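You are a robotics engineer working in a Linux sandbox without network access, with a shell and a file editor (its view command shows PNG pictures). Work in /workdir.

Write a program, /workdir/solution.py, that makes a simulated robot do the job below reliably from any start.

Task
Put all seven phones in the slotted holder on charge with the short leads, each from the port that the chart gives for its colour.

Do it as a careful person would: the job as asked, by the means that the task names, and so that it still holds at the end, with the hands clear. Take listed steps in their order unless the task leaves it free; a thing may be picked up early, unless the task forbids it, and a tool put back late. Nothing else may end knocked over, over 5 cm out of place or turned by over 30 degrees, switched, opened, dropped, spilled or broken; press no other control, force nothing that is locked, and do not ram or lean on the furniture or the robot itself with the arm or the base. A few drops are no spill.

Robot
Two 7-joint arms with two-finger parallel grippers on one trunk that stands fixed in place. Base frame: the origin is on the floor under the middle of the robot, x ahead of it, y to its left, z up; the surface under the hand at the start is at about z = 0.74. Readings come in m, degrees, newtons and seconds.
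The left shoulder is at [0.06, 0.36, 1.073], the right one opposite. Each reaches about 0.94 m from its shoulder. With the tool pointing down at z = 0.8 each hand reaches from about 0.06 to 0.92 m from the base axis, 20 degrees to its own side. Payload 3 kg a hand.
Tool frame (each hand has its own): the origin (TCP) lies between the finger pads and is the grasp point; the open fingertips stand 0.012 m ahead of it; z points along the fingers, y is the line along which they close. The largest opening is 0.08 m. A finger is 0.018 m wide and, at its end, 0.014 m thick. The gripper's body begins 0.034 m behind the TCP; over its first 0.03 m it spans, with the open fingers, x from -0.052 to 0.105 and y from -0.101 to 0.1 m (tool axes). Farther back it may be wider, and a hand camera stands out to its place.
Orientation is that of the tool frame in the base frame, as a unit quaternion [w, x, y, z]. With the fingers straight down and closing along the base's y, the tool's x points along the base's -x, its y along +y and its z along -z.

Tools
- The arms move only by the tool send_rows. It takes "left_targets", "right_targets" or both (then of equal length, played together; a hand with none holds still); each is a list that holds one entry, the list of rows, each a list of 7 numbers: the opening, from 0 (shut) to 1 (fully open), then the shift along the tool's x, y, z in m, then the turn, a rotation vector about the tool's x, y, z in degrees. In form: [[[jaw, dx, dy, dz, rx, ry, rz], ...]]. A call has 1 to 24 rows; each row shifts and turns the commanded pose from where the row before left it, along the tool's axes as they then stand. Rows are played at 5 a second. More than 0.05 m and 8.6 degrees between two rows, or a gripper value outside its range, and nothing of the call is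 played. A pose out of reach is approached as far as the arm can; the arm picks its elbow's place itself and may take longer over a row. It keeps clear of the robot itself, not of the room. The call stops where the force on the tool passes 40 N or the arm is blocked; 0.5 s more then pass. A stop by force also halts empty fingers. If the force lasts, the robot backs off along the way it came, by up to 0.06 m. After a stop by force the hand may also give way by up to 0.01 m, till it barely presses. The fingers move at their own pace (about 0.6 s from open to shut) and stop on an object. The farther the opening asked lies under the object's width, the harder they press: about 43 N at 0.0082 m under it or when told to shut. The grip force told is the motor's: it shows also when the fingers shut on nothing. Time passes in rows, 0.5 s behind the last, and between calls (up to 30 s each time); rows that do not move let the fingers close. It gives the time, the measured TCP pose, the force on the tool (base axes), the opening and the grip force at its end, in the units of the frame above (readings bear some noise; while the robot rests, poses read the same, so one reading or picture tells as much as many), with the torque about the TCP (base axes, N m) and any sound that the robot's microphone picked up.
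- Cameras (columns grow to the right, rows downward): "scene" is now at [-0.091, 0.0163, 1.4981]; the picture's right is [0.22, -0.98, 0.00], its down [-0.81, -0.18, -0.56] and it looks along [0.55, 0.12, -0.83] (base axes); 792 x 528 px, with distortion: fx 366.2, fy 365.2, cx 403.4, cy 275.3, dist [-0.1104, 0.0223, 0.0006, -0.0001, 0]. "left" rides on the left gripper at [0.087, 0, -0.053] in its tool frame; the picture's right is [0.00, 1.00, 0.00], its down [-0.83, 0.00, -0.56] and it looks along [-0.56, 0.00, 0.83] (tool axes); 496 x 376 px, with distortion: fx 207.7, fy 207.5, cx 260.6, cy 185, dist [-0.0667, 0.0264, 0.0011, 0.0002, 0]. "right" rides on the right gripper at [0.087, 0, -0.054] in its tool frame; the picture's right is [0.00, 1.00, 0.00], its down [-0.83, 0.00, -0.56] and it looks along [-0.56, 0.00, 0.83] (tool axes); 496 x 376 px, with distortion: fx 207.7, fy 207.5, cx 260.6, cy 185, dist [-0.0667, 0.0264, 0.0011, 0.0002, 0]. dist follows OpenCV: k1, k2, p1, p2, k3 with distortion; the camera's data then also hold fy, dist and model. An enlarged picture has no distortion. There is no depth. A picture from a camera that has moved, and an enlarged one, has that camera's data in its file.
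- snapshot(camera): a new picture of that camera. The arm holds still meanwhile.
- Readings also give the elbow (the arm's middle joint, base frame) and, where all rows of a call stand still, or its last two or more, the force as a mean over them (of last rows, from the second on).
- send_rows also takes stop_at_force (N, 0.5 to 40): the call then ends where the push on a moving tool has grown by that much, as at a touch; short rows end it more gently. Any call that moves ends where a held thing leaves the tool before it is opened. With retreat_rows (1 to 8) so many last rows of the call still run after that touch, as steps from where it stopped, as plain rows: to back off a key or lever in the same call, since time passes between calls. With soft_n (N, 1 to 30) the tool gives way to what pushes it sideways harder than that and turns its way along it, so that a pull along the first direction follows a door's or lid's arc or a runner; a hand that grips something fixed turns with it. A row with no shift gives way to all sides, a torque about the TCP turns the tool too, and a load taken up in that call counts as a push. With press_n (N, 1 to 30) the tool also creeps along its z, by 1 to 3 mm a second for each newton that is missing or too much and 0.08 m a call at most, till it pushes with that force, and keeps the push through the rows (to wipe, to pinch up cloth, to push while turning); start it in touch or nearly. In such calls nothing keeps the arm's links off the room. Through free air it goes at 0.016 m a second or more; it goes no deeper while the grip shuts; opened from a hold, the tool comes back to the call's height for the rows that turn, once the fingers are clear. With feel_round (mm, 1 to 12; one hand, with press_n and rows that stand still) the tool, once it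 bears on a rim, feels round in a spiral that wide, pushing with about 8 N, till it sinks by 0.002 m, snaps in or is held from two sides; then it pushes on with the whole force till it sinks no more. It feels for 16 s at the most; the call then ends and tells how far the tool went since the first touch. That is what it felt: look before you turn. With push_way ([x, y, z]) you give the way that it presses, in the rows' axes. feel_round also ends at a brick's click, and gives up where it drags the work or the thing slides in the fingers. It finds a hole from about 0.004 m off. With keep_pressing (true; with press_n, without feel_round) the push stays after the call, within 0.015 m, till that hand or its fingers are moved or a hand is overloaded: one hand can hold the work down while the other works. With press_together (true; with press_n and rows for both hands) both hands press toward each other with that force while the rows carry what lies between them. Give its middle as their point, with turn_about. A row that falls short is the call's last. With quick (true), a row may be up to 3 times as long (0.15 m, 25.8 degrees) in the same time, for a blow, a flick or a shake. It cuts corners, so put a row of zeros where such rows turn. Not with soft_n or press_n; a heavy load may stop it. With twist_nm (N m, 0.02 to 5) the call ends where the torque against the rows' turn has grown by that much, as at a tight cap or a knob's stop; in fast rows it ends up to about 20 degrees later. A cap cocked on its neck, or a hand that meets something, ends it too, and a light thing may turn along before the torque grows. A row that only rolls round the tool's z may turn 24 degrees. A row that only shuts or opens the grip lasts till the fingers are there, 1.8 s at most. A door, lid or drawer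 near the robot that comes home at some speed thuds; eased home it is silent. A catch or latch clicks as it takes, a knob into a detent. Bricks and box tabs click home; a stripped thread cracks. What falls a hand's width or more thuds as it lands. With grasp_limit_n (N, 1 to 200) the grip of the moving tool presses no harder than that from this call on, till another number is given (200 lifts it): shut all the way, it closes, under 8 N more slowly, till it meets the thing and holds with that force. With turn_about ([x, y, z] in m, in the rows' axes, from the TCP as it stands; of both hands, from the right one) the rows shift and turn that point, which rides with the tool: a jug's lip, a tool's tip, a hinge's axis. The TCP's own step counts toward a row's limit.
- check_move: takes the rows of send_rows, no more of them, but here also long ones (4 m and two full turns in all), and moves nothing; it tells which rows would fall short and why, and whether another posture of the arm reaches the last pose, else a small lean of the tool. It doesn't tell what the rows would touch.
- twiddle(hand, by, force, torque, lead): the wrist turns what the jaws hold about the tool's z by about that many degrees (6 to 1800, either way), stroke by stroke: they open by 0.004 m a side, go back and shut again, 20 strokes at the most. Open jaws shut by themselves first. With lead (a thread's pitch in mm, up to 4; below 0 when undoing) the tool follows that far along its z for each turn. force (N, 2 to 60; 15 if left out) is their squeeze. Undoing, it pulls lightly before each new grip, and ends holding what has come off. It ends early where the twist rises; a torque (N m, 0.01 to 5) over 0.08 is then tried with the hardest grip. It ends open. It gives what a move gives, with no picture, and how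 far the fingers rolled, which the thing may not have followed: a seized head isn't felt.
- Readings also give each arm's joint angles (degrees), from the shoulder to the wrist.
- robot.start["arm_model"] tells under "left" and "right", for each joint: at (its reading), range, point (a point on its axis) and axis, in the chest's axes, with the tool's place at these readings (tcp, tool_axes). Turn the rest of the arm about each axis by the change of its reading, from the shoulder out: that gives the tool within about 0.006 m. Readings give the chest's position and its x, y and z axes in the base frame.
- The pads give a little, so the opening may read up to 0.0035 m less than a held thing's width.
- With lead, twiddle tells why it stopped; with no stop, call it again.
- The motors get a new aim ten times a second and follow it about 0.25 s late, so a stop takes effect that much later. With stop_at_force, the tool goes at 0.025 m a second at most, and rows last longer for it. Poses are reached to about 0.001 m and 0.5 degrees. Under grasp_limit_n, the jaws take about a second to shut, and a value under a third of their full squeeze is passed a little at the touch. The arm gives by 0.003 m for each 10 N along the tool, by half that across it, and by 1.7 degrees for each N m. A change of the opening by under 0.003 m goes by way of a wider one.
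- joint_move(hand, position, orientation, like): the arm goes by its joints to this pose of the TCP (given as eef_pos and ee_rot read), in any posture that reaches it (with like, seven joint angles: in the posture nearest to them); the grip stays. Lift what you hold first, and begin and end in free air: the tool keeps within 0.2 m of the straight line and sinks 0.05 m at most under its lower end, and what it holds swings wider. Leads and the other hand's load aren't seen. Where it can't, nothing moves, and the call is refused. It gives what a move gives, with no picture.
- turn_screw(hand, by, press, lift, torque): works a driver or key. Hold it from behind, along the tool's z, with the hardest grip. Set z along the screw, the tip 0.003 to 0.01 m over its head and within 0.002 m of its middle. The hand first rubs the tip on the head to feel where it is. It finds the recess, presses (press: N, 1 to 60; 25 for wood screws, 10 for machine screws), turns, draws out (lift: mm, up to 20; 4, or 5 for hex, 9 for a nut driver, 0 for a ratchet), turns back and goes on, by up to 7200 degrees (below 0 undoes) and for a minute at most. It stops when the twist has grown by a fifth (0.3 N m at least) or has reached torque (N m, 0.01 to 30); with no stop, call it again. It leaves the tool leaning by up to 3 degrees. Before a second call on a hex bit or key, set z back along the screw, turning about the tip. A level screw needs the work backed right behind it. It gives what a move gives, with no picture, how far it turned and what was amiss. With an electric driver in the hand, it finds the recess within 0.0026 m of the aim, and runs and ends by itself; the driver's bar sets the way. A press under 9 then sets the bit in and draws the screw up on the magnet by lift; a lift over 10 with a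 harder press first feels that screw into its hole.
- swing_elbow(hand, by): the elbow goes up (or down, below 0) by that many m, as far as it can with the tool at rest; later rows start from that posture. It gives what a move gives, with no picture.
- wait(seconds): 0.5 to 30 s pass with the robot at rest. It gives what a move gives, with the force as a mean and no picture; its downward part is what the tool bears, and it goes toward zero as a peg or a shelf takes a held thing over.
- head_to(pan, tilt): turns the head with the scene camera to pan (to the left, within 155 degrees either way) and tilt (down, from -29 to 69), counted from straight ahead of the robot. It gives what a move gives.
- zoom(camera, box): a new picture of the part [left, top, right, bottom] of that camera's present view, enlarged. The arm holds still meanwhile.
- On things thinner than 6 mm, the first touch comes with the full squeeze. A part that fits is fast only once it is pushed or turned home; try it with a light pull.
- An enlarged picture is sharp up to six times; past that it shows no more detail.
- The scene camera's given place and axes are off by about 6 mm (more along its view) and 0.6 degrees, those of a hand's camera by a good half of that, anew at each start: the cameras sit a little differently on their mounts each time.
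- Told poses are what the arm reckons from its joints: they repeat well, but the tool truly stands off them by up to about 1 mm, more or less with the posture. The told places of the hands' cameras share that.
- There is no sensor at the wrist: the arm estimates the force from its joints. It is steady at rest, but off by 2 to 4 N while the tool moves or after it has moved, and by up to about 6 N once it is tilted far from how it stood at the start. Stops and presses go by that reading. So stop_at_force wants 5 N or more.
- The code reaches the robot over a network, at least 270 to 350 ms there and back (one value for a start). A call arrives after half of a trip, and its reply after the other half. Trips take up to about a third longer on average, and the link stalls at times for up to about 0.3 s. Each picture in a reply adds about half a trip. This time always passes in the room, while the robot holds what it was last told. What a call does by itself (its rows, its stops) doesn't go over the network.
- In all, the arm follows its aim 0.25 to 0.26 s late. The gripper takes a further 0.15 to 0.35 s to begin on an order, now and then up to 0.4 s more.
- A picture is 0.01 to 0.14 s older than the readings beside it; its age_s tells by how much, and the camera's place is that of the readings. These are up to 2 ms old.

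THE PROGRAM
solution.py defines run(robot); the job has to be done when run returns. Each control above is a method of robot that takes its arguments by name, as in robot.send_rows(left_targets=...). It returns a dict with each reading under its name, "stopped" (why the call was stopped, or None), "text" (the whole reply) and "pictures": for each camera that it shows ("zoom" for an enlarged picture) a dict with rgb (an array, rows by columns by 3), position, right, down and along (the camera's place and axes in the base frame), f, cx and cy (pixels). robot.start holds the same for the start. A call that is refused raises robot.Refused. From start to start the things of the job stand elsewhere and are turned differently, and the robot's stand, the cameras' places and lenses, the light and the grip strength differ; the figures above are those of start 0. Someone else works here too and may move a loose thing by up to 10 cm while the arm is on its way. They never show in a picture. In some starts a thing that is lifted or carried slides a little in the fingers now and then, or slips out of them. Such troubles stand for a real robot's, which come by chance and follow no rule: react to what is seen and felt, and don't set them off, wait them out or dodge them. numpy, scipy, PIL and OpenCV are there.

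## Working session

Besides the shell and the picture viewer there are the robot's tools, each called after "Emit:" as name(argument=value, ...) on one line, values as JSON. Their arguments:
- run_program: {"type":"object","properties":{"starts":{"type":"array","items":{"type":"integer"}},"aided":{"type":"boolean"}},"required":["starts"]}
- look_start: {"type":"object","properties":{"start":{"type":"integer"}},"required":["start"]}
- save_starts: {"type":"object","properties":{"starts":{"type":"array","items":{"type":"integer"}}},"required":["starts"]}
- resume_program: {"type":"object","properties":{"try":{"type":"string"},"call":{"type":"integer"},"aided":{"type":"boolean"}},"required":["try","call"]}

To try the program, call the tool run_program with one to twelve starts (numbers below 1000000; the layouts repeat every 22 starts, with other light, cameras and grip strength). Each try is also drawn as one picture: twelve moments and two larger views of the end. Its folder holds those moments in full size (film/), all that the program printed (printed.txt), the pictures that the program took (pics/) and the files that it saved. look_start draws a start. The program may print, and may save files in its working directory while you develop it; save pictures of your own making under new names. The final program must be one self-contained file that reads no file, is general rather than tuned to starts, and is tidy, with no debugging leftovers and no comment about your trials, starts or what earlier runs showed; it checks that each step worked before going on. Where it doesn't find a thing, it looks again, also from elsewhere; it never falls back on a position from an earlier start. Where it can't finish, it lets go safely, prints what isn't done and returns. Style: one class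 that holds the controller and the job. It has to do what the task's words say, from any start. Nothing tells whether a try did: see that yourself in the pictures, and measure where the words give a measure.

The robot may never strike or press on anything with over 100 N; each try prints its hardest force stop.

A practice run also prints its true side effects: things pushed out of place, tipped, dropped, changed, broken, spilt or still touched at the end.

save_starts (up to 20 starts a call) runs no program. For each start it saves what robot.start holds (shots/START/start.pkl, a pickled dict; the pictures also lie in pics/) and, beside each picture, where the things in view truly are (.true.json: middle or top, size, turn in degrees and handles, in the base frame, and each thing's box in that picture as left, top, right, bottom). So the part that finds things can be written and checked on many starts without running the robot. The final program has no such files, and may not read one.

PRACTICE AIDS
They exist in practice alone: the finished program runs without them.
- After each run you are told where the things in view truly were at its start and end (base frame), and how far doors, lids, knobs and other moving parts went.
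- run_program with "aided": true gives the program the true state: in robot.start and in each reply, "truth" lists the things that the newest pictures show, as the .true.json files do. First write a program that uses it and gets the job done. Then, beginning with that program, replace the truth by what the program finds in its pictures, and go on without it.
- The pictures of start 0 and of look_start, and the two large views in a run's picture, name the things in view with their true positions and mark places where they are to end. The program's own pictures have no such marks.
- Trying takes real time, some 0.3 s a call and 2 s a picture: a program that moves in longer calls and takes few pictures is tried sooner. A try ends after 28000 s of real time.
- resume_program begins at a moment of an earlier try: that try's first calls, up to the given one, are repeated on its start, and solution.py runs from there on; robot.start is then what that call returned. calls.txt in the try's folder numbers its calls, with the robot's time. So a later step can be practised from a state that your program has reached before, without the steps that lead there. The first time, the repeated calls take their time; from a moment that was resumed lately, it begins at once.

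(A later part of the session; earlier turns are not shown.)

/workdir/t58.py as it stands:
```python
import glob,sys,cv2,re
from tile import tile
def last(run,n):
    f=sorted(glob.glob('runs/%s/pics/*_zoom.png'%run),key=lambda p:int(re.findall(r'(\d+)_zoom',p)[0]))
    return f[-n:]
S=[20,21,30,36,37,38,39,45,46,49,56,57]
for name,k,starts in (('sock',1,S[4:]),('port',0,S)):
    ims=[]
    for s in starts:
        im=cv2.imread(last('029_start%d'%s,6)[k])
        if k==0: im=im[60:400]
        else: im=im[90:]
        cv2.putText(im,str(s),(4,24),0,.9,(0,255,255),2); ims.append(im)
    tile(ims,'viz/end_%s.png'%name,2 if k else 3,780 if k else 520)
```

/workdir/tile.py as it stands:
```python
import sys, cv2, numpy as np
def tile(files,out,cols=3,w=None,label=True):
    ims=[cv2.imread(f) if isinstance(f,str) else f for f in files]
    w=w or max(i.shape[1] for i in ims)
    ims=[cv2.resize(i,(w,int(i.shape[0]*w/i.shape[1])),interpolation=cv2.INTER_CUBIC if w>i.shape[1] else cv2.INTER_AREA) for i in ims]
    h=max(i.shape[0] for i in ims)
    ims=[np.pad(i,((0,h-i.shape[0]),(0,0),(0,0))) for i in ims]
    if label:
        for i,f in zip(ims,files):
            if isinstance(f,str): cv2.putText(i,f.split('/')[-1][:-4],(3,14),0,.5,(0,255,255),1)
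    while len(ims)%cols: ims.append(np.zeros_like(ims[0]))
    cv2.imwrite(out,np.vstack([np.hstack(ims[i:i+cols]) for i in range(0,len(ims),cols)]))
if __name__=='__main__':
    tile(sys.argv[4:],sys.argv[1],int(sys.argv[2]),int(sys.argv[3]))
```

View /workdir/viz/a.png

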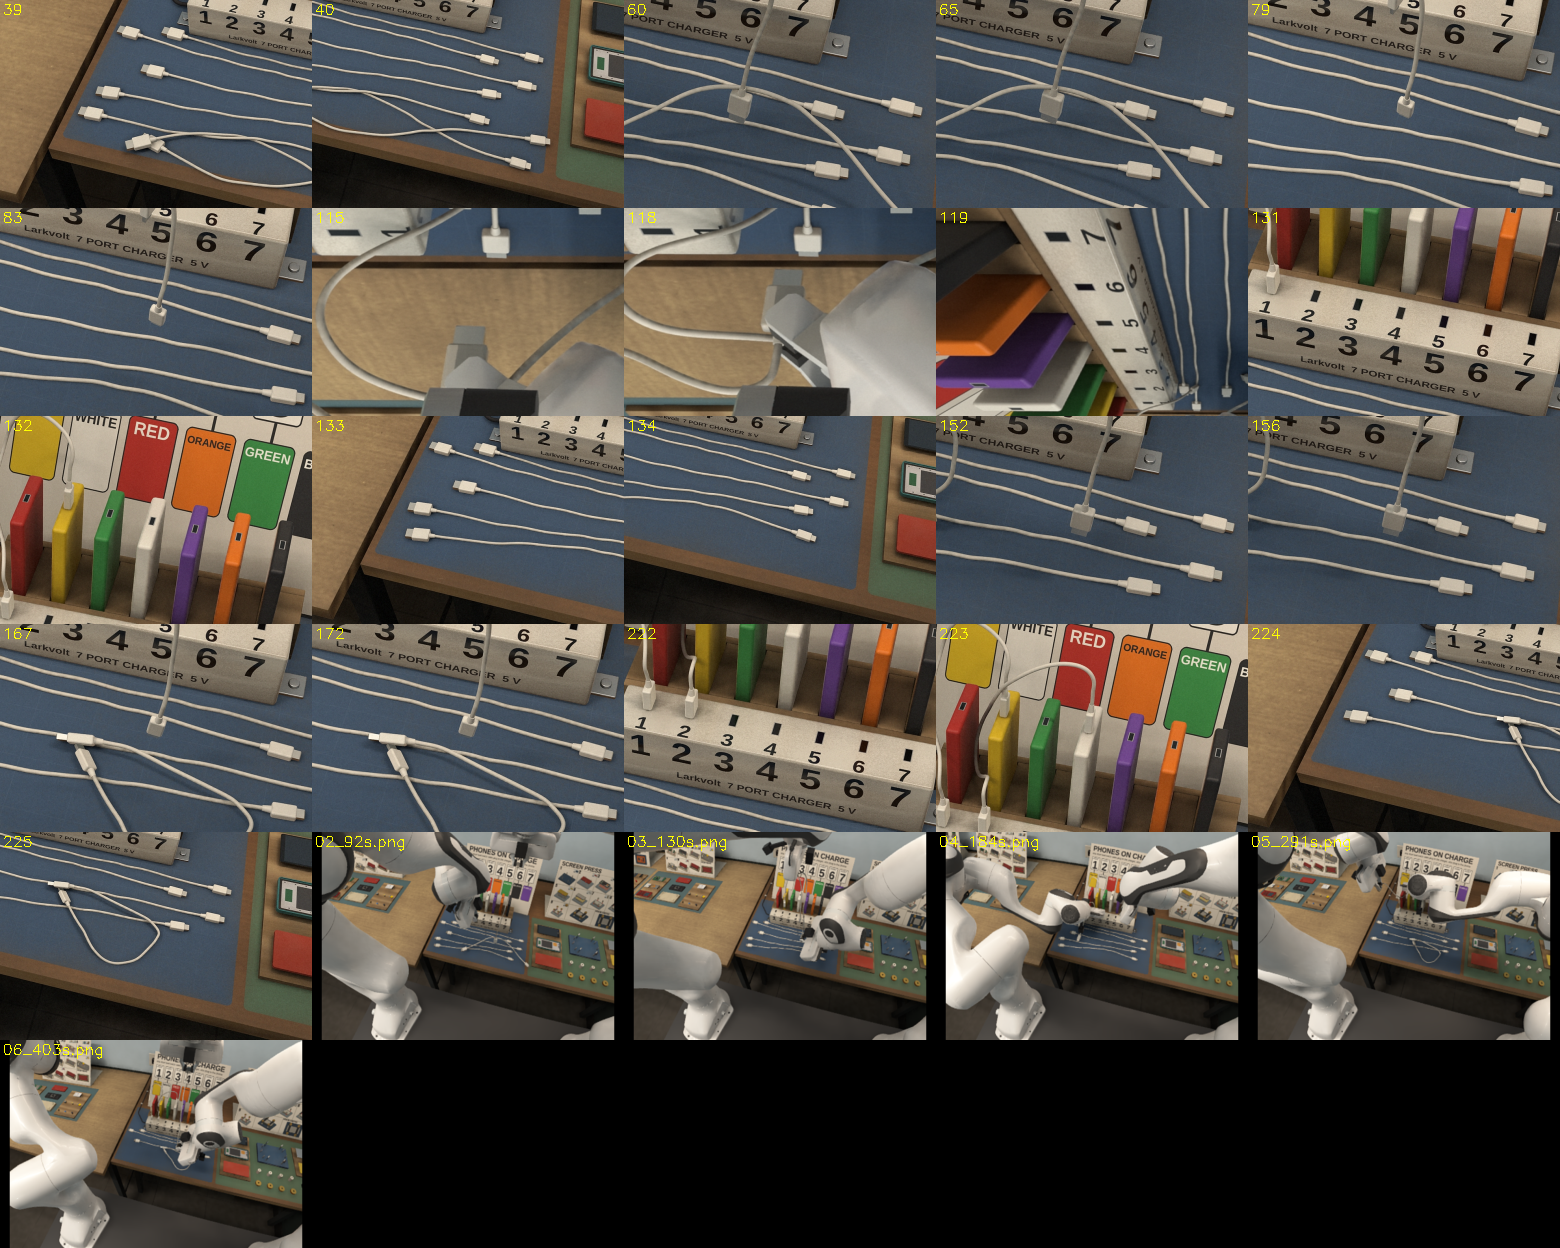

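Emit:
run_program(starts=[43,67,89,61,31,33,42,44,47,48,50,51], aided=false)

```text
start 43: the program ran to its end; ended at 1149 s after 655 calls; force stops 0; side effects: none; picture: runs/030_start43/film.png
truly, at the start (base frame, m): short lead middle [0.407, 0.011, 0.743]; wide plug middle [0.399, 0.196, 0.744], turned 101.0 degrees; slim plug middle [0.409, -0.173, 0.743], turned 52.0 degrees; short lead middle [0.412, 0.071, 0.742]; wide plug middle [0.417, 0.255, 0.744], turned 93.0 degrees; slim plug middle [0.373, -0.108, 0.743], turned 83.0 degrees; short lead middle [0.452, 0.032, 0.742]; wide plug middle [0.451, 0.218, 0.744], turned 88.0 degrees; slim plug middle [0.452, -0.152, 0.743], turned 91.0 degrees; short lead middle [0.483, 0.086, 0.742]; wide plug middle [0.483, 0.272, 0.744], turned 88.0 degrees; slim plug middle [0.483, -0.098, 0.743], turned 93.0 degrees; short lead middle [0.499, 0.012, 0.742]; wide plug middle [0.498, 0.198, 0.744], turned 89.0 degrees; slim plug middle [0.5, -0.172, 0.743], turned 94.0 degrees; short lead middle [0.55, 0.084, 0.742]
truly, at the end (base frame, m): short lead middle [0.668, 0.134, 0.871]; wide plug middle [0.618, 0.141, 0.812], turned -90.0 degrees; slim plug middle [0.685, 0.065, 0.89], turned 93.0 degrees; short lead middle [0.699, 0.188, 0.883]; wide plug middle [0.618, 0.179, 0.812], turned -89.0 degrees; slim plug middle [0.685, 0.141, 0.89], turned 90.0 degrees; short lead middle [0.648, 0.161, 0.876]; wide plug middle [0.618, 0.103, 0.812], turned -90.0 degrees; slim plug middle [0.684, 0.18, 0.89], turned 91.0 degrees; short lead middle [0.67, 0.06, 0.868]; wide plug middle [0.618, 0.065, 0.812], turned -90.0 degrees; slim plug middle [0.685, -0.011, 0.89], turned 92.0 degrees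; short lead middle [0.657, 0.107, 0.885]; wide plug middle [0.618, 0.027, 0.812], turned -90.0 degrees; slim plug middle [0.685, 0.103, 0.89], turned 91.0 degrees; short lead middle [0.686, 0.011, 0.908]

start 67: the program ran to its end; ended at 1421 s after 768 calls; force stops 0; side effects: none; picture: runs/030_start67/film.png
truly, at the start (base frame, m): short lead middle [0.346, 0.062, 0.743]; wide plug middle [0.349, 0.242, 0.744], turned 116.0 degrees; slim plug middle [0.376, -0.117, 0.743], turned -14.0 degrees; short lead middle [0.382, 0.148, 0.743]; wide plug middle [0.371, 0.333, 0.744], turned 99.0 degrees; slim plug middle [0.387, -0.035, 0.743], turned 88.0 degrees; short lead middle [0.366, 0.083, 0.744]; wide plug middle [0.342, 0.256, 0.752], turned 149.0 degrees; slim plug middle [0.336, -0.096, 0.743], turned 50.0 degrees; short lead middle [0.42, 0.138, 0.742]; wide plug middle [0.409, 0.324, 0.744], turned 94.0 degrees; slim plug middle [0.431, -0.045, 0.743], turned 125.0 degrees; short lead middle [0.458, 0.092, 0.742]; wide plug middle [0.458, 0.278, 0.744], turned 88.0 degrees; slim plug middle [0.458, -0.092, 0.743], turned 93.0 degrees; short lead middle [0.501, 0.148, 0.742]
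truly, at the end (base frame, m): short lead middle [0.663, 0.074, 0.872]; wide plug middle [0.568, 0.115, 0.812], turned 90.0 degrees; slim plug middle [0.634, 0.039, 0.89], turned -89.0 degrees; short lead middle [0.604, 0.173, 0.863]; wide plug middle [0.568, 0.191, 0.812], turned -90.0 degrees; slim plug middle [0.634, 0.116, 0.89], turned 91.0 degrees; short lead middle [0.64, 0.237, 0.878]; wide plug middle [0.568, 0.228, 0.812], turned -90.0 degrees; slim plug middle [0.635, 0.191, 0.89], turned 90.0 degrees; short lead middle [0.617, 0.239, 0.879]; wide plug middle [0.568, 0.153, 0.812], turned -90.0 degrees; slim plug middle [0.635, 0.229, 0.89], turned 90.0 degrees; short lead middle [0.595, 0.155, 0.881]; wide plug middle [0.568, 0.077, 0.812], turned -90.0 degrees; slim plug middle [0.634, 0.153, 0.89], turned 91.0 degrees; short lead middle [0.586, 0.073, 0.869]
Trouble: the hanging wide plug could not be taken.

start 89: the program ran to its end; ended at 1185 s after 631 calls; force stops 0; side effects: none; picture: runs/030_start89/film.png
truly, at the start (base frame, m): short lead middle [0.346, 0.062, 0.743]; wide plug middle [0.349, 0.242, 0.744], turned 116.0 degrees; slim plug middle [0.376, -0.117, 0.743], turned -14.0 degrees; short lead middle [0.382, 0.148, 0.743]; wide plug middle [0.371, 0.333, 0.744], turned 99.0 degrees; slim plug middle [0.387, -0.035, 0.743], turned 88.0 degrees; short lead middle [0.366, 0.083, 0.744]; wide plug middle [0.342, 0.256, 0.752], turned 149.0 degrees; slim plug middle [0.336, -0.096, 0.743], turned 50.0 degrees; short lead middle [0.42, 0.138, 0.742]; wide plug middle [0.409, 0.324, 0.744], turned 94.0 degrees; slim plug middle [0.431, -0.045, 0.743], turned 125.0 degrees; short lead middle [0.458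, 0.092, 0.742]; wide plug middle [0.458, 0.278, 0.744], turned 88.0 degrees; slim plug middle [0.458, -0.092, 0.743], turned 93.0 degrees; short lead middle [0.501, 0.148, 0.742]
truly, at the end (base frame, m): short lead middle [0.608, 0.175, 0.865]; wide plug middle [0.568, 0.191, 0.812], turned -90.0 degrees; slim plug middle [0.634, 0.115, 0.89], turned 91.0 degrees; short lead middle [0.596, 0.212, 0.868]; wide plug middle [0.568, 0.153, 0.812], turned -90.0 degrees; slim plug middle [0.634, 0.229, 0.89], turned 91.0 degrees; short lead middle [0.647, 0.239, 0.879]; wide plug middle [0.568, 0.229, 0.812], turned -90.0 degrees; slim plug middle [0.634, 0.191, 0.89], turned 90.0 degrees; short lead middle [0.612, 0.096, 0.859]; wide plug middle [0.568, 0.115, 0.812], turned -90.0 degrees; slim plug middle [0.635, 0.039, 0.89], turned 91.0 degrees; short lead middle [0.605, 0.153, 0.874]; wide plug middle [0.568, 0.077, 0.812], turned -89.0 degrees; slim plug middle [0.635, 0.154, 0.89], turned 91.0 degrees; short lead middle [0.589, 0.071, 0.866]

start 61: the program ran to its end; ended at 1179 s after 621 calls; force stops 1, the hardest at 40 N; side effects: none; picture: runs/030_start61/film.png
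truly, at the start (base frame, m): short lead middle [0.348, 0.019, 0.742]; wide plug middle [0.332, 0.204, 0.744], turned 93.0 degrees; slim plug middle [0.351, -0.165, 0.743], turned 92.0 degrees; short lead middle [0.364, 0.078, 0.742]; wide plug middle [0.352, 0.263, 0.744], turned 92.0 degrees; slim plug middle [0.37, -0.106, 0.743], turned -106.0 degrees; short lead middle [0.399, 0.028, 0.742]; wide plug middle [0.395, 0.214, 0.744], turned 89.0 degrees; slim plug middle [0.402, -0.156, 0.743], turned 92.0 degrees; short lead middle [0.426, 0.098, 0.742]; wide plug middle [0.421, 0.283, 0.744], turned 90.0 degrees; slim plug middle [0.432, -0.086, 0.743], turned 95.0 degrees; short lead middle [0.445, 0.024, 0.742]; wide plug middle [0.445, 0.21, 0.744], turned 88.0 degrees; slim plug middle [0.439, -0.16, 0.743], turned 89.0 degrees; short lead middle [0.468, 0.081, 0.742]
truly, at the end (base frame, m): short lead middle [0.649, 0.186, 0.879]; wide plug middle [0.568, 0.179, 0.812], turned -90.0 degrees; slim plug middle [0.635, 0.142, 0.89], turned 90.0 degrees; short lead middle [0.618, 0.135, 0.862]; wide plug middle [0.568, 0.141, 0.812], turned -90.0 degrees; slim plug middle [0.634, 0.066, 0.89], turned 91.0 degrees; short lead middle [0.602, 0.157, 0.871]; wide plug middle [0.568, 0.103, 0.812], turned -90.0 degrees; slim plug middle [0.634, 0.179, 0.89], turned 91.0 degrees; short lead middle [0.605, 0.107, 0.883]; wide plug middle [0.568, 0.027, 0.812], turned -90.0 degrees; slim plug middle [0.634, 0.104, 0.89], turned 91.0 degrees; short lead middle [0.628, 0.06, 0.878]; wide plug middle [0.568, 0.065, 0.812], turned -90.0 degrees; slim plug middle [0.635, -0.011, 0.89], turned 90.0 degrees; short lead middle [0.633, -0.006, 0.864]

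start 31: the program ran to its end; ended at 1224 s after 654 calls; force stops 0; side effects: none; picture: runs/030_start31/film.png
truly, at the start (base frame, m): short lead middle [0.439, -0.02, 0.742]; wide plug middle [0.438, 0.166, 0.744], turned 88.0 degrees; slim plug middle [0.44, -0.204, 0.743], turned 91.0 degrees; short lead middle [0.483, -0.014, 0.742]; wide plug middle [0.483, 0.172, 0.744], turned 88.0 degrees; slim plug middle [0.483, -0.198, 0.743], turned 93.0 degrees; short lead middle [0.508, -0.058, 0.742]; wide plug middle [0.508, 0.128, 0.744], turned 88.0 degrees; slim plug middle [0.508, -0.242, 0.743], turned 93.0 degrees; short lead middle [0.54, -0.007, 0.742]; wide plug middle [0.544, 0.179, 0.744], turned 87.0 degrees; slim plug middle [0.536, -0.19, 0.743], turned 90.0 degrees; short lead middle [0.558, -0.058, 0.742]; wide plug middle [0.558, 0.128, 0.744], turned 88.0 degrees; slim plug middle [0.558, -0.242, 0.743], turned 93.0 degrees; short lead middle [0.583, -0.014, 0.742]
truly, at the end (base frame, m): short lead middle [0.75, 0.093, 0.879]; wide plug middle [0.668, 0.079, 0.812], turned -90.0 degrees; slim plug middle [0.735, 0.041, 0.89], turned 90.0 degrees; short lead middle [0.72, 0.035, 0.873]; wide plug middle [0.668, 0.041, 0.812], turned -89.0 degrees; slim plug middle [0.735, -0.035, 0.89], turned 92.0 degrees; short lead middle [0.7, 0.073, 0.872]; wide plug middle [0.668, 0.003, 0.812], turned -89.0 degrees; slim plug middle [0.735, 0.079, 0.89], turned 92.0 degrees; short lead middle [0.717, -0.04, 0.863]; wide plug middle [0.669, -0.035, 0.813], turned -90.0 degrees; slim plug middle [0.734, -0.111, 0.89], turned 91.0 degrees; short lead middle [0.703, 0.006, 0.878]; wide plug middle [0.668, -0.073, 0.812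], turned -89.0 degrees; slim plug middle [0.733, 0.003, 0.891], turned 90.0 degrees; short lead middle [0.702, -0.091, 0.867]

start 33: the program ran to its end; ended at 1232 s after 639 calls; force stops 0; side effects: none; picture: runs/030_start33/film.png
truly, at the start (base frame, m): short lead middle [0.343, -0.018, 0.742]; wide plug middle [0.341, 0.168, 0.744], turned 89.0 degrees; slim plug middle [0.346, -0.202, 0.743], turned 92.0 degrees; short lead middle [0.383, -0.014, 0.742]; wide plug middle [0.383, 0.172, 0.744], turned 88.0 degrees; slim plug middle [0.383, -0.198, 0.743], turned 50.0 degrees; short lead middle [0.398, -0.086, 0.742]; wide plug middle [0.41, 0.1, 0.744], turned 85.0 degrees; slim plug middle [0.386, -0.269, 0.743], turned 65.0 degrees; short lead middle [0.424, -0.026, 0.742]; wide plug middle [0.428, 0.159, 0.744], turned 87.0 degrees; slim plug middle [0.42, -0.21, 0.743], turned 92.0 degrees; short lead middle [0.454, -0.076, 0.742]; wide plug middle [0.459, 0.11, 0.744], turned 85.0 degrees; slim plug middle [0.448, -0.26, 0.743], turned 98.0 degrees; short lead middle [0.476, -0.005, 0.742]
truly, at the end (base frame, m): short lead middle [0.653, 0.085, 0.872]; wide plug middle [0.568, 0.079, 0.812], turned -90.0 degrees; slim plug middle [0.635, 0.041, 0.89], turned 90.0 degrees; short lead middle [0.623, 0.035, 0.874]; wide plug middle [0.568, 0.041, 0.812], turned -90.0 degrees; slim plug middle [0.635, -0.035, 0.89], turned 93.0 degrees; short lead middle [0.604, 0.068, 0.885]; wide plug middle [0.568, 0.003, 0.812], turned -90.0 degrees; slim plug middle [0.635, 0.079, 0.89], turned 90.0 degrees; short lead middle [0.605, -0.058, 0.862]; wide plug middle [0.568, -0.035, 0.812], turned -90.0 degrees; slim plug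 middle [0.635, -0.11, 0.89], turned 91.0 degrees; short lead middle [0.591, 0.002, 0.87]; wide plug middle [0.568, -0.073, 0.812], turned -90.0 degrees; slim plug middle [0.634, 0.004, 0.89], turned 91.0 degrees; short lead middle [0.619, -0.089, 0.877]

start 42: the program ran to its end; ended at 1211 s after 644 calls; force stops 0; side effects: none; picture: runs/030_start42/film.png
truly, at the start (base frame, m): short lead middle [0.345, -0.029, 0.742]; wide plug middle [0.35, 0.157, 0.744], turned 87.0 degrees; slim plug middle [0.34, -0.212, 0.743], turned 90.0 degrees; short lead middle [0.383, 0.036, 0.742]; wide plug middle [0.383, 0.222, 0.744], turned 88.0 degrees; slim plug middle [0.383, -0.148, 0.743], turned 93.0 degrees; short lead middle [0.406, -0.03, 0.742]; wide plug middle [0.409, 0.156, 0.744], turned 88.0 degrees; slim plug middle [0.404, -0.214, 0.743], turned 90.0 degrees; short lead middle [0.424, 0.046, 0.742]; wide plug middle [0.426, 0.232, 0.744], turned 88.0 degrees; slim plug middle [0.421, -0.138, 0.743], turned 90.0 degrees; short lead middle [0.458, -0.014, 0.742]; wide plug middle [0.451, 0.172, 0.744], turned 91.0 degrees; slim plug middle [0.466, -0.197, 0.743], turned 93.0 degrees; short lead middle [0.473, 0.042, 0.742]
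truly, at the end (base frame, m): short lead middle [0.654, 0.132, 0.871]; wide plug middle [0.568, 0.129, 0.812], turned -91.0 degrees; slim plug middle [0.634, 0.091, 0.89], turned 89.0 degrees; short lead middle [0.621, 0.084, 0.869]; wide plug middle [0.567, 0.091, 0.812], turned -90.0 degrees; slim plug middle [0.634, 0.015, 0.89], turned 91.0 degrees; short lead middle [0.61, 0.137, 0.888]; wide plug middle [0.568, 0.053, 0.812], turned -91.0 degrees; slim plug middle [0.635, 0.129, 0.89], turned 91.0 degrees; short lead middle [0.618, 0.008, 0.862]; wide plug middle [0.568, 0.015, 0.812], turned -91.0 degrees; slim plug middle [0.634, -0.061, 0.89], turned 91.0 degrees; short lead middle [0.639, -0.04, 0.906]; wide plug middle [0.568, -0.061, 0.812], turned -90.0 degrees; slim plug middle [0.633, -0.099, 0.89], turned 90.0 degrees; short lead middle [0.621, 0.06, 0.896]

start 44: the program ran to its end; ended at 1205 s after 649 calls; force stops 0; side effects: none; picture: runs/030_start44/film.png
truly, at the start (base frame, m): short lead middle [0.355, 0.024, 0.742]; wide plug middle [0.347, 0.21, 0.744], turned 91.0 degrees; slim plug middle [0.363, -0.16, 0.743], turned 94.0 degrees; short lead middle [0.385, 0.09, 0.742]; wide plug middle [0.393, 0.276, 0.744], turned 86.0 degrees; slim plug middle [0.376, -0.093, 0.743], turned 88.0 degrees; short lead middle [0.402, 0.028, 0.742]; wide plug middle [0.407, 0.214, 0.744], turned 87.0 degrees; slim plug middle [0.396, -0.156, 0.743], turned 89.0 degrees; short lead middle [0.433, 0.086, 0.742]; wide plug middle [0.433, 0.272, 0.744], turned 88.0 degrees; slim plug middle [0.433, -0.098, 0.743], turned 93.0 degrees; short lead middle [0.458, 0.042, 0.742]; wide plug middle [0.458, 0.228, 0.744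], turned 88.0 degrees; slim plug middle [0.458, -0.142, 0.743], turned 93.0 degrees; short lead middle [0.483, 0.086, 0.742]
truly, at the end (base frame, m): short lead middle [0.654, 0.181, 0.872]; wide plug middle [0.568, 0.179, 0.812], turned -90.0 degrees; slim plug middle [0.635, 0.141, 0.89], turned 90.0 degrees; short lead middle [0.64, 0.141, 0.911]; wide plug middle [0.568, 0.141, 0.812], turned -90.0 degrees; slim plug middle [0.635, 0.065, 0.89], turned 90.0 degrees; short lead middle [0.599, 0.184, 0.893]; wide plug middle [0.568, 0.103, 0.812], turned -90.0 degrees; slim plug middle [0.635, 0.179, 0.89], turned 91.0 degrees; short lead middle [0.607, 0.058, 0.864]; wide plug middle [0.567, 0.065, 0.812], turned -90.0 degrees; slim plug middle [0.635, -0.011, 0.89], turned 93.0 degrees; short lead middle [0.602, 0.108, 0.89]; wide plug middle [0.568, 0.027, 0.812], turned -90.0 degrees; slim plug middle [0.634, 0.103, 0.89], turned 91.0 degrees; short lead middle [0.637, -0.001, 0.873]

start 47: the program ran to its end; ended at 1195 s after 651 calls; force stops 0; side effects: none; picture: runs/030_start47/film.png
truly, at the start (base frame, m): short lead middle [0.39, -0.052, 0.742]; wide plug middle [0.386, 0.134, 0.744], turned 90.0 degrees; slim plug middle [0.394, -0.236, 0.743], turned 92.0 degrees; short lead middle [0.421, -0.015, 0.742]; wide plug middle [0.421, 0.171, 0.744], turned 88.0 degrees; slim plug middle [0.421, -0.198, 0.743], turned 94.0 degrees; short lead middle [0.442, -0.083, 0.742]; wide plug middle [0.451, 0.103, 0.744], turned 93.0 degrees; slim plug middle [0.431, -0.266, 0.743], turned 87.0 degrees; short lead middle [0.466, -0.013, 0.742]; wide plug middle [0.46, 0.173, 0.744], turned 88.0 degrees; slim plug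 middle [0.472, -0.197, 0.743], turned 92.0 degrees; short lead middle [0.51, -0.073, 0.742]; wide plug middle [0.506, 0.113, 0.744], turned 90.0 degrees; slim plug middle [0.515, -0.257, 0.743], turned 92.0 degrees; short lead middle [0.563, -0.003, 0.742]
truly, at the end (base frame, m): short lead middle [0.703, 0.086, 0.873]; wide plug middle [0.618, 0.079, 0.812], turned -91.0 degrees; slim plug middle [0.685, 0.041, 0.89], turned 90.0 degrees; short lead middle [0.674, 0.034, 0.875]; wide plug middle [0.618, 0.041, 0.812], turned -91.0 degrees; slim plug middle [0.685, -0.035, 0.89], turned 91.0 degrees; short lead middle [0.654, 0.063, 0.882]; wide plug middle [0.618, 0.003, 0.812], turned -91.0 degrees; slim plug middle [0.684, 0.079, 0.89], turned 91.0 degrees; short lead middle [0.653, -0.048, 0.86]; wide plug middle [0.618, -0.035, 0.812], turned -91.0 degrees; slim plug middle [0.685, -0.111, 0.89], turned 92.0 degrees; short lead middle [0.657, 0.011, 0.891]; wide plug middle [0.618, -0.073, 0.812], turned -91.0 degrees; slim plug middle [0.685, 0.003, 0.89], turned 91.0 degrees; short lead middle [0.687, -0.101, 0.874]

start 48: the program ran to its end; ended at 1163 s after 621 calls; force stops 0; side effects: none; picture: runs/030_start48/film.png
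truly, at the start (base frame, m): short lead middle [0.345, 0.073, 0.742]; wide plug middle [0.344, 0.259, 0.744], turned 89.0 degrees; slim plug middle [0.346, -0.111, 0.743], turned 91.0 degrees; short lead middle [0.383, 0.086, 0.742]; wide plug middle [0.383, 0.272, 0.744], turned 88.0 degrees; slim plug middle [0.383, -0.098, 0.743], turned 93.0 degrees; short lead middle [0.408, 0.042, 0.742]; wide plug middle [0.408, 0.228, 0.744], turned 88.0 degrees; slim plug middle [0.408, -0.142, 0.743], turned 93.0 degrees; short lead middle [0.444, 0.1, 0.742]; wide plug middle [0.446, 0.286, 0.744], turned 88.0 degrees; slim plug middle [0.443, -0.084, 0.743], turned 116.0 degrees; short lead middle [0.463, 0.015, 0.742]; wide plug middle [0.457, 0.2, 0.744], turned 94.0 degrees; slim plug middle [0.474, -0.169, 0.743], turned 92.0 degrees; short lead middle [0.483, 0.086, 0.742]
truly, at the end (base frame, m): short lead middle [0.651, 0.186, 0.875]; wide plug middle [0.568, 0.179, 0.812], turned -90.0 degrees; slim plug middle [0.635, 0.142, 0.89], turned 90.0 degrees; short lead middle [0.637, 0.138, 0.912]; wide plug middle [0.568, 0.141, 0.812], turned -90.0 degrees; slim plug middle [0.634, 0.065, 0.891], turned 91.0 degrees; short lead middle [0.598, 0.164, 0.87]; wide plug middle [0.568, 0.103, 0.812], turned -90.0 degrees; slim plug middle [0.634, 0.179, 0.89], turned 91.0 degrees; short lead middle [0.612, 0.046, 0.858]; wide plug middle [0.568, 0.065, 0.812], turned -90.0 degrees; slim plug middle [0.634, -0.011, 0.891], turned 91.0 degrees; short lead middle [0.617, 0.01, 0.871]; wide plug middle [0.568, -0.011, 0.812], turned -90.0 degrees; slim plug middle [0.635, -0.049, 0.89], turned 90.0 degrees; short lead middle [0.619, 0.106, 0.899]

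start 50: the program ran to its end; ended at 1154 s after 613 calls; force stops 0; side effects: none; picture: runs/030_start50/film.png
truly, at the start (base frame, m): short lead middle [0.449, -0.002, 0.742]; wide plug middle [0.455, 0.184, 0.744], turned 86.0 degrees; slim plug middle [0.443, -0.186, 0.743], turned 89.0 degrees; short lead middle [0.483, -0.014, 0.742]; wide plug middle [0.483, 0.172, 0.744], turned 88.0 degrees; slim plug middle [0.483, -0.198, 0.743], turned 93.0 degrees; short lead middle [0.497, -0.065, 0.742]; wide plug middle [0.495, 0.121, 0.744], turned 89.0 degrees; slim plug middle [0.499, -0.248, 0.743], turned 92.0 degrees; short lead middle [0.533, -0.014, 0.742]; wide plug middle [0.533, 0.172, 0.744], turned 88.0 degrees; slim plug middle [0.533, -0.198, 0.743], turned 93.0 degrees; short lead middle [0.549, -0.078, 0.742]; wide plug middle [0.548, 0.108, 0.744], turned 88.0 degrees; slim plug middle [0.55, -0.262, 0.743], turned 91.0 degrees; short lead middle [0.574, -0.001, 0.742]
truly, at the end (base frame, m): short lead middle [0.75, 0.084, 0.882]; wide plug middle [0.668, 0.079, 0.812], turned -90.0 degrees; slim plug middle [0.734, 0.041, 0.89], turned 91.0 degrees; short lead middle [0.722, 0.035, 0.874]; wide plug middle [0.668, 0.041, 0.812], turned -90.0 degrees; slim plug middle [0.734, -0.035, 0.89], turned 91.0 degrees; short lead middle [0.716, 0.089, 0.88]; wide plug middle [0.668, 0.003, 0.812], turned -90.0 degrees; slim plug middle [0.734, 0.079, 0.89], turned 90.0 degrees; short lead middle [0.691, 0.005, 0.886]; wide plug middle [0.668, -0.073, 0.812], turned -90.0 degrees; slim plug middle [0.734, 0.003, 0.89], turned 91.0 degrees; short lead middle [0.721, -0.041, 0.86]; wide plug middle [0.668, -0.035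, 0.812], turned -90.0 degrees; slim plug middle [0.735, -0.111, 0.89], turned 91.0 degrees; short lead middle [0.735, -0.088, 0.906]

start 51: the program ran to its end; ended at 1170 s after 636 calls; force stops 0; side effects: none; picture: runs/030_start51/film.png
truly, at the start (base frame, m): short lead middle [0.344, 0.039, 0.742]; wide plug middle [0.354, 0.225, 0.744], turned 85.0 degrees; slim plug middle [0.334, -0.144, 0.743], turned 88.0 degrees; short lead middle [0.383, 0.086, 0.742]; wide plug middle [0.383, 0.272, 0.744], turned 88.0 degrees; slim plug middle [0.383, -0.098, 0.743], turned 93.0 degrees; short lead middle [0.407, 0.022, 0.742]; wide plug middle [0.406, 0.208, 0.744], turned 88.0 degrees; slim plug middle [0.408, -0.162, 0.743], turned 91.0 degrees; short lead middle [0.425, 0.088, 0.742]; wide plug middle [0.422, 0.274, 0.744], turned 89.0 degrees; slim plug middle [0.427, -0.096, 0.743], turned 92.0 degrees; short lead middle [0.456, 0.039, 0.742]; wide plug middle [0.454, 0.225, 0.744], turned 89.0 degrees; slim plug middle [0.458, -0.145, 0.743], turned 92.0 degrees; short lead middle [0.483, 0.086, 0.742]
truly, at the end (base frame, m): short lead middle [0.651, 0.184, 0.881]; wide plug middle [0.568, 0.179, 0.812], turned -90.0 degrees; slim plug middle [0.635, 0.141, 0.89], turned 90.0 degrees; short lead middle [0.623, 0.135, 0.875]; wide plug middle [0.568, 0.141, 0.812], turned -91.0 degrees; slim plug middle [0.634, 0.065, 0.89], turned 91.0 degrees; short lead middle [0.604, 0.172, 0.886]; wide plug middle [0.568, 0.103, 0.812], turned -91.0 degrees; slim plug middle [0.635, 0.179, 0.89], turned 90.0 degrees; short lead middle [0.651, 0.035, 0.868]; wide plug middle [0.568, 0.065, 0.812], turned -91.0 degrees; slim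 plug middle [0.634, -0.011, 0.89], turned 90.0 degrees; short lead middle [0.591, 0.103, 0.887]; wide plug middle [0.568, 0.027, 0.812], turned -91.0 degrees; slim plug middle [0.635, 0.103, 0.89], turned 91.0 degrees; short lead middle [0.611, 0.008, 0.864]
Trouble: a move ended early: stopped in row 10 (right hand): the held thing left the tool; the commanded pose is now the measured one.
```

```bash
cd /workdir && sed -e "s/029_/030_/" -e "s/^S=.*/S=[43,67,89,61,31,33,42,44,47,48,50,51]/" -e "s/S\[4:\]/S/" -e "s/2 if k else 3,780 if k else 520/3,520/" t58.py > t62.py && python3 t62.py; awk '{print $4,$5,$6,$7,$8,$9}' runs/030_start61/calls.txt | sort | uniq -c | sort -rn | head; python3 - <<'E'
import re
L=[l.split() for l in open('/workdir/runs/030_start61/calls.txt')]
c={'send_rows':'r','zoom':'z','joint_move':'j','wait':'w'}
s=''.join(c.get(l[3],'?') for l in L)
print(re.sub(r'(zzzz[rj]{1,4}z)',r'\n\1',s))
E
```

```text
    248 send_rows     
    190 zoom     
    153 joint_move     
     30 wait     
jjzzjrzzrzrzrrrjjjjrzrzrzrrrjjzzzjjrzrzrrrrrjjwzzzwzzzrrrrrrwzzzwzzzrrrrrjjzrzzrrrrrjjrjrjjjjjjzrzzrrrrrjrjj
zzzzjrzrzrrrrrjjwzzzwzzzrrrrrrwzzzwzzzrrrrrjjjjzrzzrrrrrjjjjrjrjjjjzrzzrrrrrjjjjrjj
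zzzzjrzrzrrrrrjjwzzzwzzzrrrrrrwzzzwzzzrrrrrrzrzzrrrrrjrjrjjjjzrzzrrrrrjjjjrjj
zzzzjrzrzrrrrrjjwzzzwzzzrrrrrrwzzzwzzzrrrrrjjjjzrzzrrrrrjjjjrjrjjjjzrzzrrrrrjjjjrjj
zzzzjrzrzrrrrrjjwzzzwzzzrrrrrrwzzzwzzzrrrrrjjjjzrzzrrrrrjjjjrjrjjjjzrzzrrrrrjjjjrjjj
zzzzjjrzrzrrrrrjwzzzwzzzrrrrrrwzzzwzzzrrrrrjjjjzrzzrrrrrjjjjrjrjjzrzzrrrrrjjrjjj
zzzzjrzrzrrrrrjjwzzzwzzzrzzrwzzzwzzzrrrrrrwzzzwzzzrrrrrjjjzrzzrrrrrjjjrjrjjjjzrzzrrrrrjjjjrjjjzzrjzzjrjzzj
```

View /workdir/viz/end_sock.png

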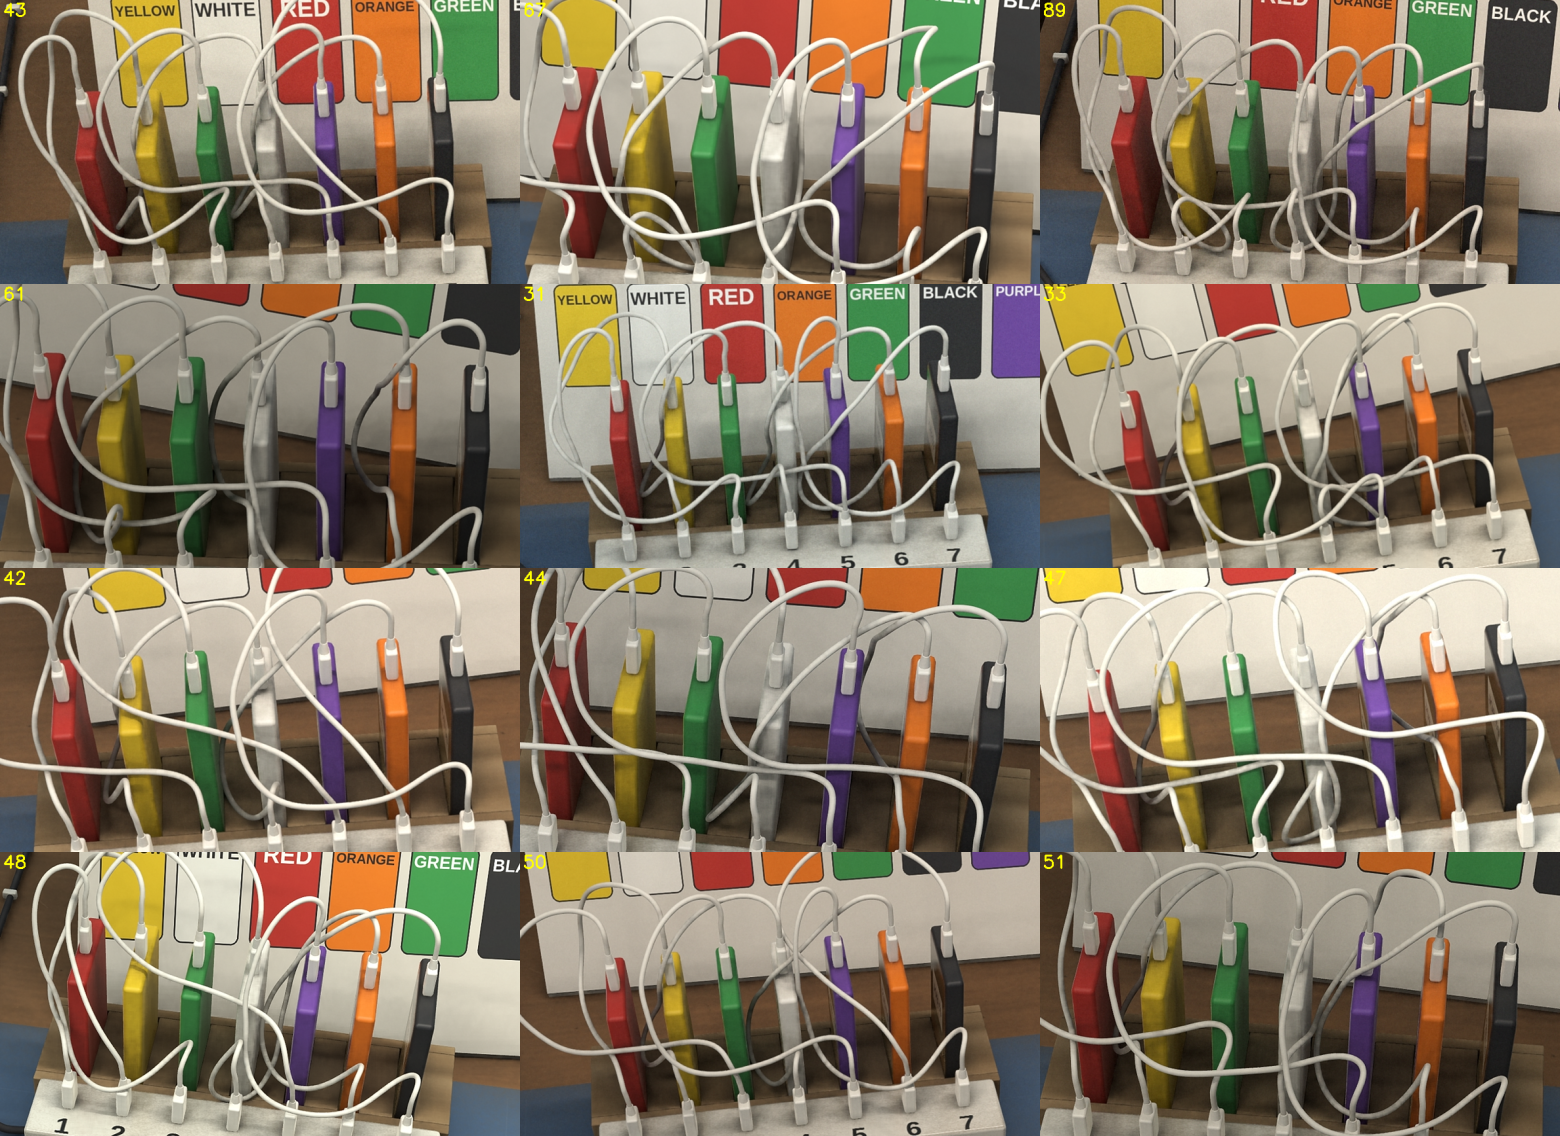

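View /workdir/viz/end_port.png

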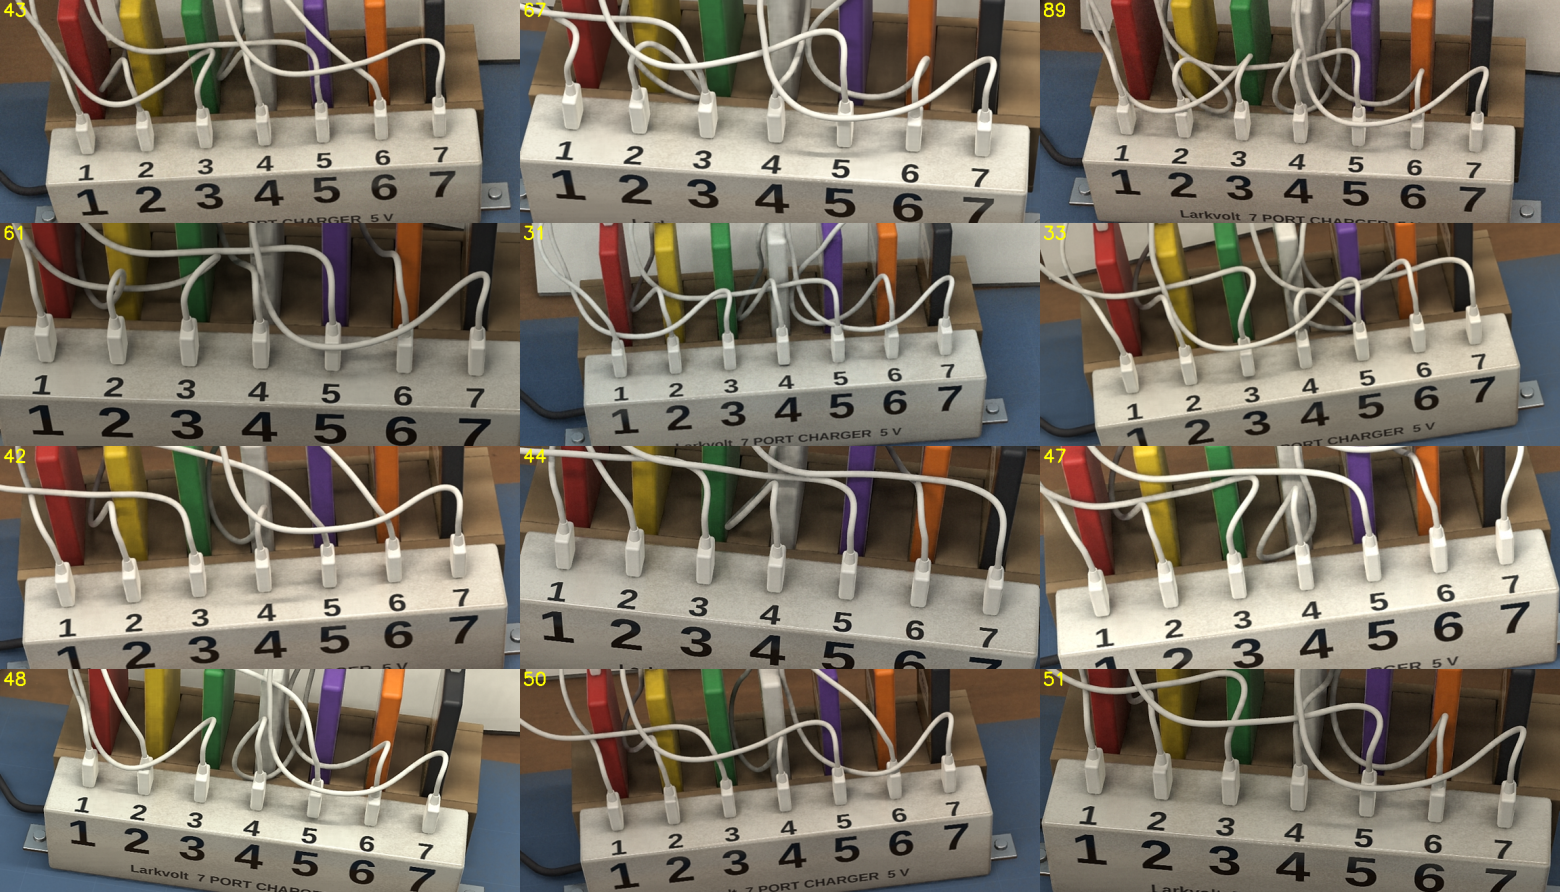

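```bash
cd /workdir && python3 - <<'E'
import re
for run in ('030_start61','029_start39'):
    L=[l.split() for l in open('runs/%s/calls.txt'%run)]
    c={'send_rows':'r','zoom':'z','joint_move':'j','wait':'w'}
    s=''.join(c.get(l[3],'?') for l in L); t=[0]+[float(l[1]) for l in L]; d=[b-a for a,b in zip(t,t[1:])]
    print(run)
    for name,pat,k in (('feel','zrzrzrrr',5),('pick','zrzrrrrr',3),('press','zrzzrrrrr',4)):
        print(' ',name,' | '.join('%d: '%(m.start()+k+1)+' '.join('%.1f'%x for x in d[m.start()+k:m.end()]) for m in re.finditer('(?<!z)'+pat if name=='pick' else pat,s)))
E
```

```text
030_start61
  feel 13: 3.4 4.0 1.9 | 26: 4.1 3.5 2.0
  pick 40: 2.2 1.5 1.9 2.0 3.4 | 118: 2.3 1.5 1.4 1.9 3.1 | 201: 2.1 1.5 1.5 2.0 3.5 | 278: 2.1 1.6 1.5 1.9 3.4 | 361: 2.1 1.6 1.5 1.9 3.7 | 446: 2.1 1.4 1.5 2.2 3.3 | 525: 2.1 1.5 1.5 2.3 3.3
  press 80: 2.0 2.3 2.1 2.2 1.7 | 100: 1.9 2.4 3.9 1.5 1.7 | 160: 2.3 2.4 2.1 2.0 1.4 | 180: 1.9 2.2 5.5 1.6 1.6 | 240: 2.2 2.4 2.0 2.0 1.6 | 257: 1.9 2.1 4.6 1.4 1.5 | 320: 2.1 2.4 2.0 2.2 1.5 | 340: 1.9 2.5 2.8 1.5 1.5 | 403: 2.1 2.2 2.7 1.9 1.4 | 423: 1.8 2.4 3.1 1.5 1.5 | 487: 2.2 2.3 2.2 2.4 1.7 | 505: 1.8 2.5 2.8 1.6 1.4 | 578: 2.2 2.4 2.2 2.0 1.4 | 597: 1.8 2.4 3.1 1.9 1.6
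029_start39
  feel 13: 3.2 3.3 1.9 | 25: 3.7 3.9 1.8
  pick 39: 2.0 1.4 1.2 2.0 3.3 | 117: 2.0 1.4 1.5 1.8 3.1 | 200: 2.0 1.4 1.5 1.8 3.2 | 281: 2.0 1.4 1.4 1.9 3.3 | 364: 1.9 1.5 1.4 1.8 3.8 | 450: 2.1 1.4 1.2 2.0 3.2 | 529: 2.0 1.5 1.2 2.4 3.5
  press 79: 2.8 2.5 2.1 2.3 1.6 | 99: 1.7 2.0 3.7 1.5 1.5 | 159: 2.0 2.4 2.0 2.0 1.4 | 179: 1.7 2.2 4.0 2.6 1.4 | 243: 1.9 2.4 2.0 2.3 1.6 | 260: 1.7 2.2 3.1 1.4 1.6 | 323: 1.9 2.1 2.7 1.4 1.6 | 343: 1.7 2.2 4.1 1.4 1.5 | 406: 1.9 2.4 2.1 2.0 1.4 | 427: 1.7 2.1 3.5 1.4 1.5 | 491: 2.0 2.3 2.1 2.0 1.5 | 509: 1.7 2.1 3.2 1.5 1.4 | 582: 1.9 2.1 6.7 1.8 1.5 | 601: 1.7 2.2 3.9 1.5 1.4
```

```bash
cd /workdir && cmp solution.py keep_final2.py && cat > solution.py <<'E'
def run(robot):
    print(robot.start["stopped"], "|", robot.start["text"][:260])
E
```

```text
(no output)
```

Emit:
resume_program(try="030_start61", call=182, aided=true)

```text
start 61: the program ran to its end; ended at 353 s after 0 calls; force stops 1, the hardest at 40 N; side effects: ch lead1 a is still touched; picture: runs/031_start61/film.png
truly, at the start (base frame, m): short lead middle [0.348, 0.019, 0.742]; wide plug middle [0.332, 0.204, 0.744], turned 93.0 degrees; slim plug middle [0.351, -0.165, 0.743], turned 92.0 degrees; short lead middle [0.364, 0.078, 0.742]; wide plug middle [0.352, 0.263, 0.744], turned 92.0 degrees; slim plug middle [0.37, -0.106, 0.743], turned -106.0 degrees; short lead middle [0.399, 0.028, 0.742]; wide plug middle [0.395, 0.214, 0.744], turned 89.0 degrees; slim plug middle [0.402, -0.156, 0.743], turned 92.0 degrees; short lead middle [0.426, 0.098, 0.742]; wide plug middle [0.421, 0.283, 0.744], turned 90.0 degrees; slim plug middle [0.432, -0.086, 0.743], turned 95.0 degrees; short lead middle [0.445,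 0.024, 0.742]; wide plug middle [0.445, 0.21, 0.744], turned 88.0 degrees; slim plug middle [0.439, -0.16, 0.743], turned 89.0 degrees; short lead middle [0.468, 0.081, 0.742]
truly, at the end (base frame, m): short lead middle [0.649, 0.186, 0.884]; slim plug middle [0.634, 0.142, 0.89], turned 90.0 degrees; short lead middle [0.604, 0.131, 0.868]; slim plug middle [0.634, 0.066, 0.89], turned 91.0 degrees; short lead middle [0.399, 0.028, 0.742]; wide plug middle [0.395, 0.213, 0.744], turned 89.0 degrees; slim plug middle [0.402, -0.156, 0.743], turned 93.0 degrees; short lead middle [0.426, 0.098, 0.742]; wide plug middle [0.421, 0.283, 0.744], turned 90.0 degrees; slim plug middle [0.432, -0.086, 0.743], turned 95.0 degrees; short lead middle [0.445, 0.024, 0.742]; wide plug middle [0.445, 0.21, 0.744], turned 88.0 degrees; slim plug middle [0.439, -0.16, 0.743], turned 89.0 degrees; short lead middle [0.468, 0.081, 0.742]; wide plug middle [0.455, 0.267, 0.744], turned 92.0 degrees; slim plug middle [0.481, -0.102, 0.743], turned 93.0 degrees
stopped in row 3 (left hand): it sank and bears again, or is held from two sides; the commanded pose is now the measured one | t: 353.2
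left_eef_pos: [0.558, 0.1408, 0.8263]
left_ee_rot: [0.426, -0.005, 0.905, 0.001]
left_wrist_force: [1.3, -0.9, -0.1]
left_mean force: [1.06, 0.92, 8.41]
left_wrist_torque: [0.01, 0.11, 0.03]
left_width: 0.007
left_grip_force: 45.2
left_joint angles: [
```

```bash
cd /workdir && cp keep_final2.py solution.py && cmp solution.py runs/030_start61/solution.py && echo restored
```

```text
restored
```

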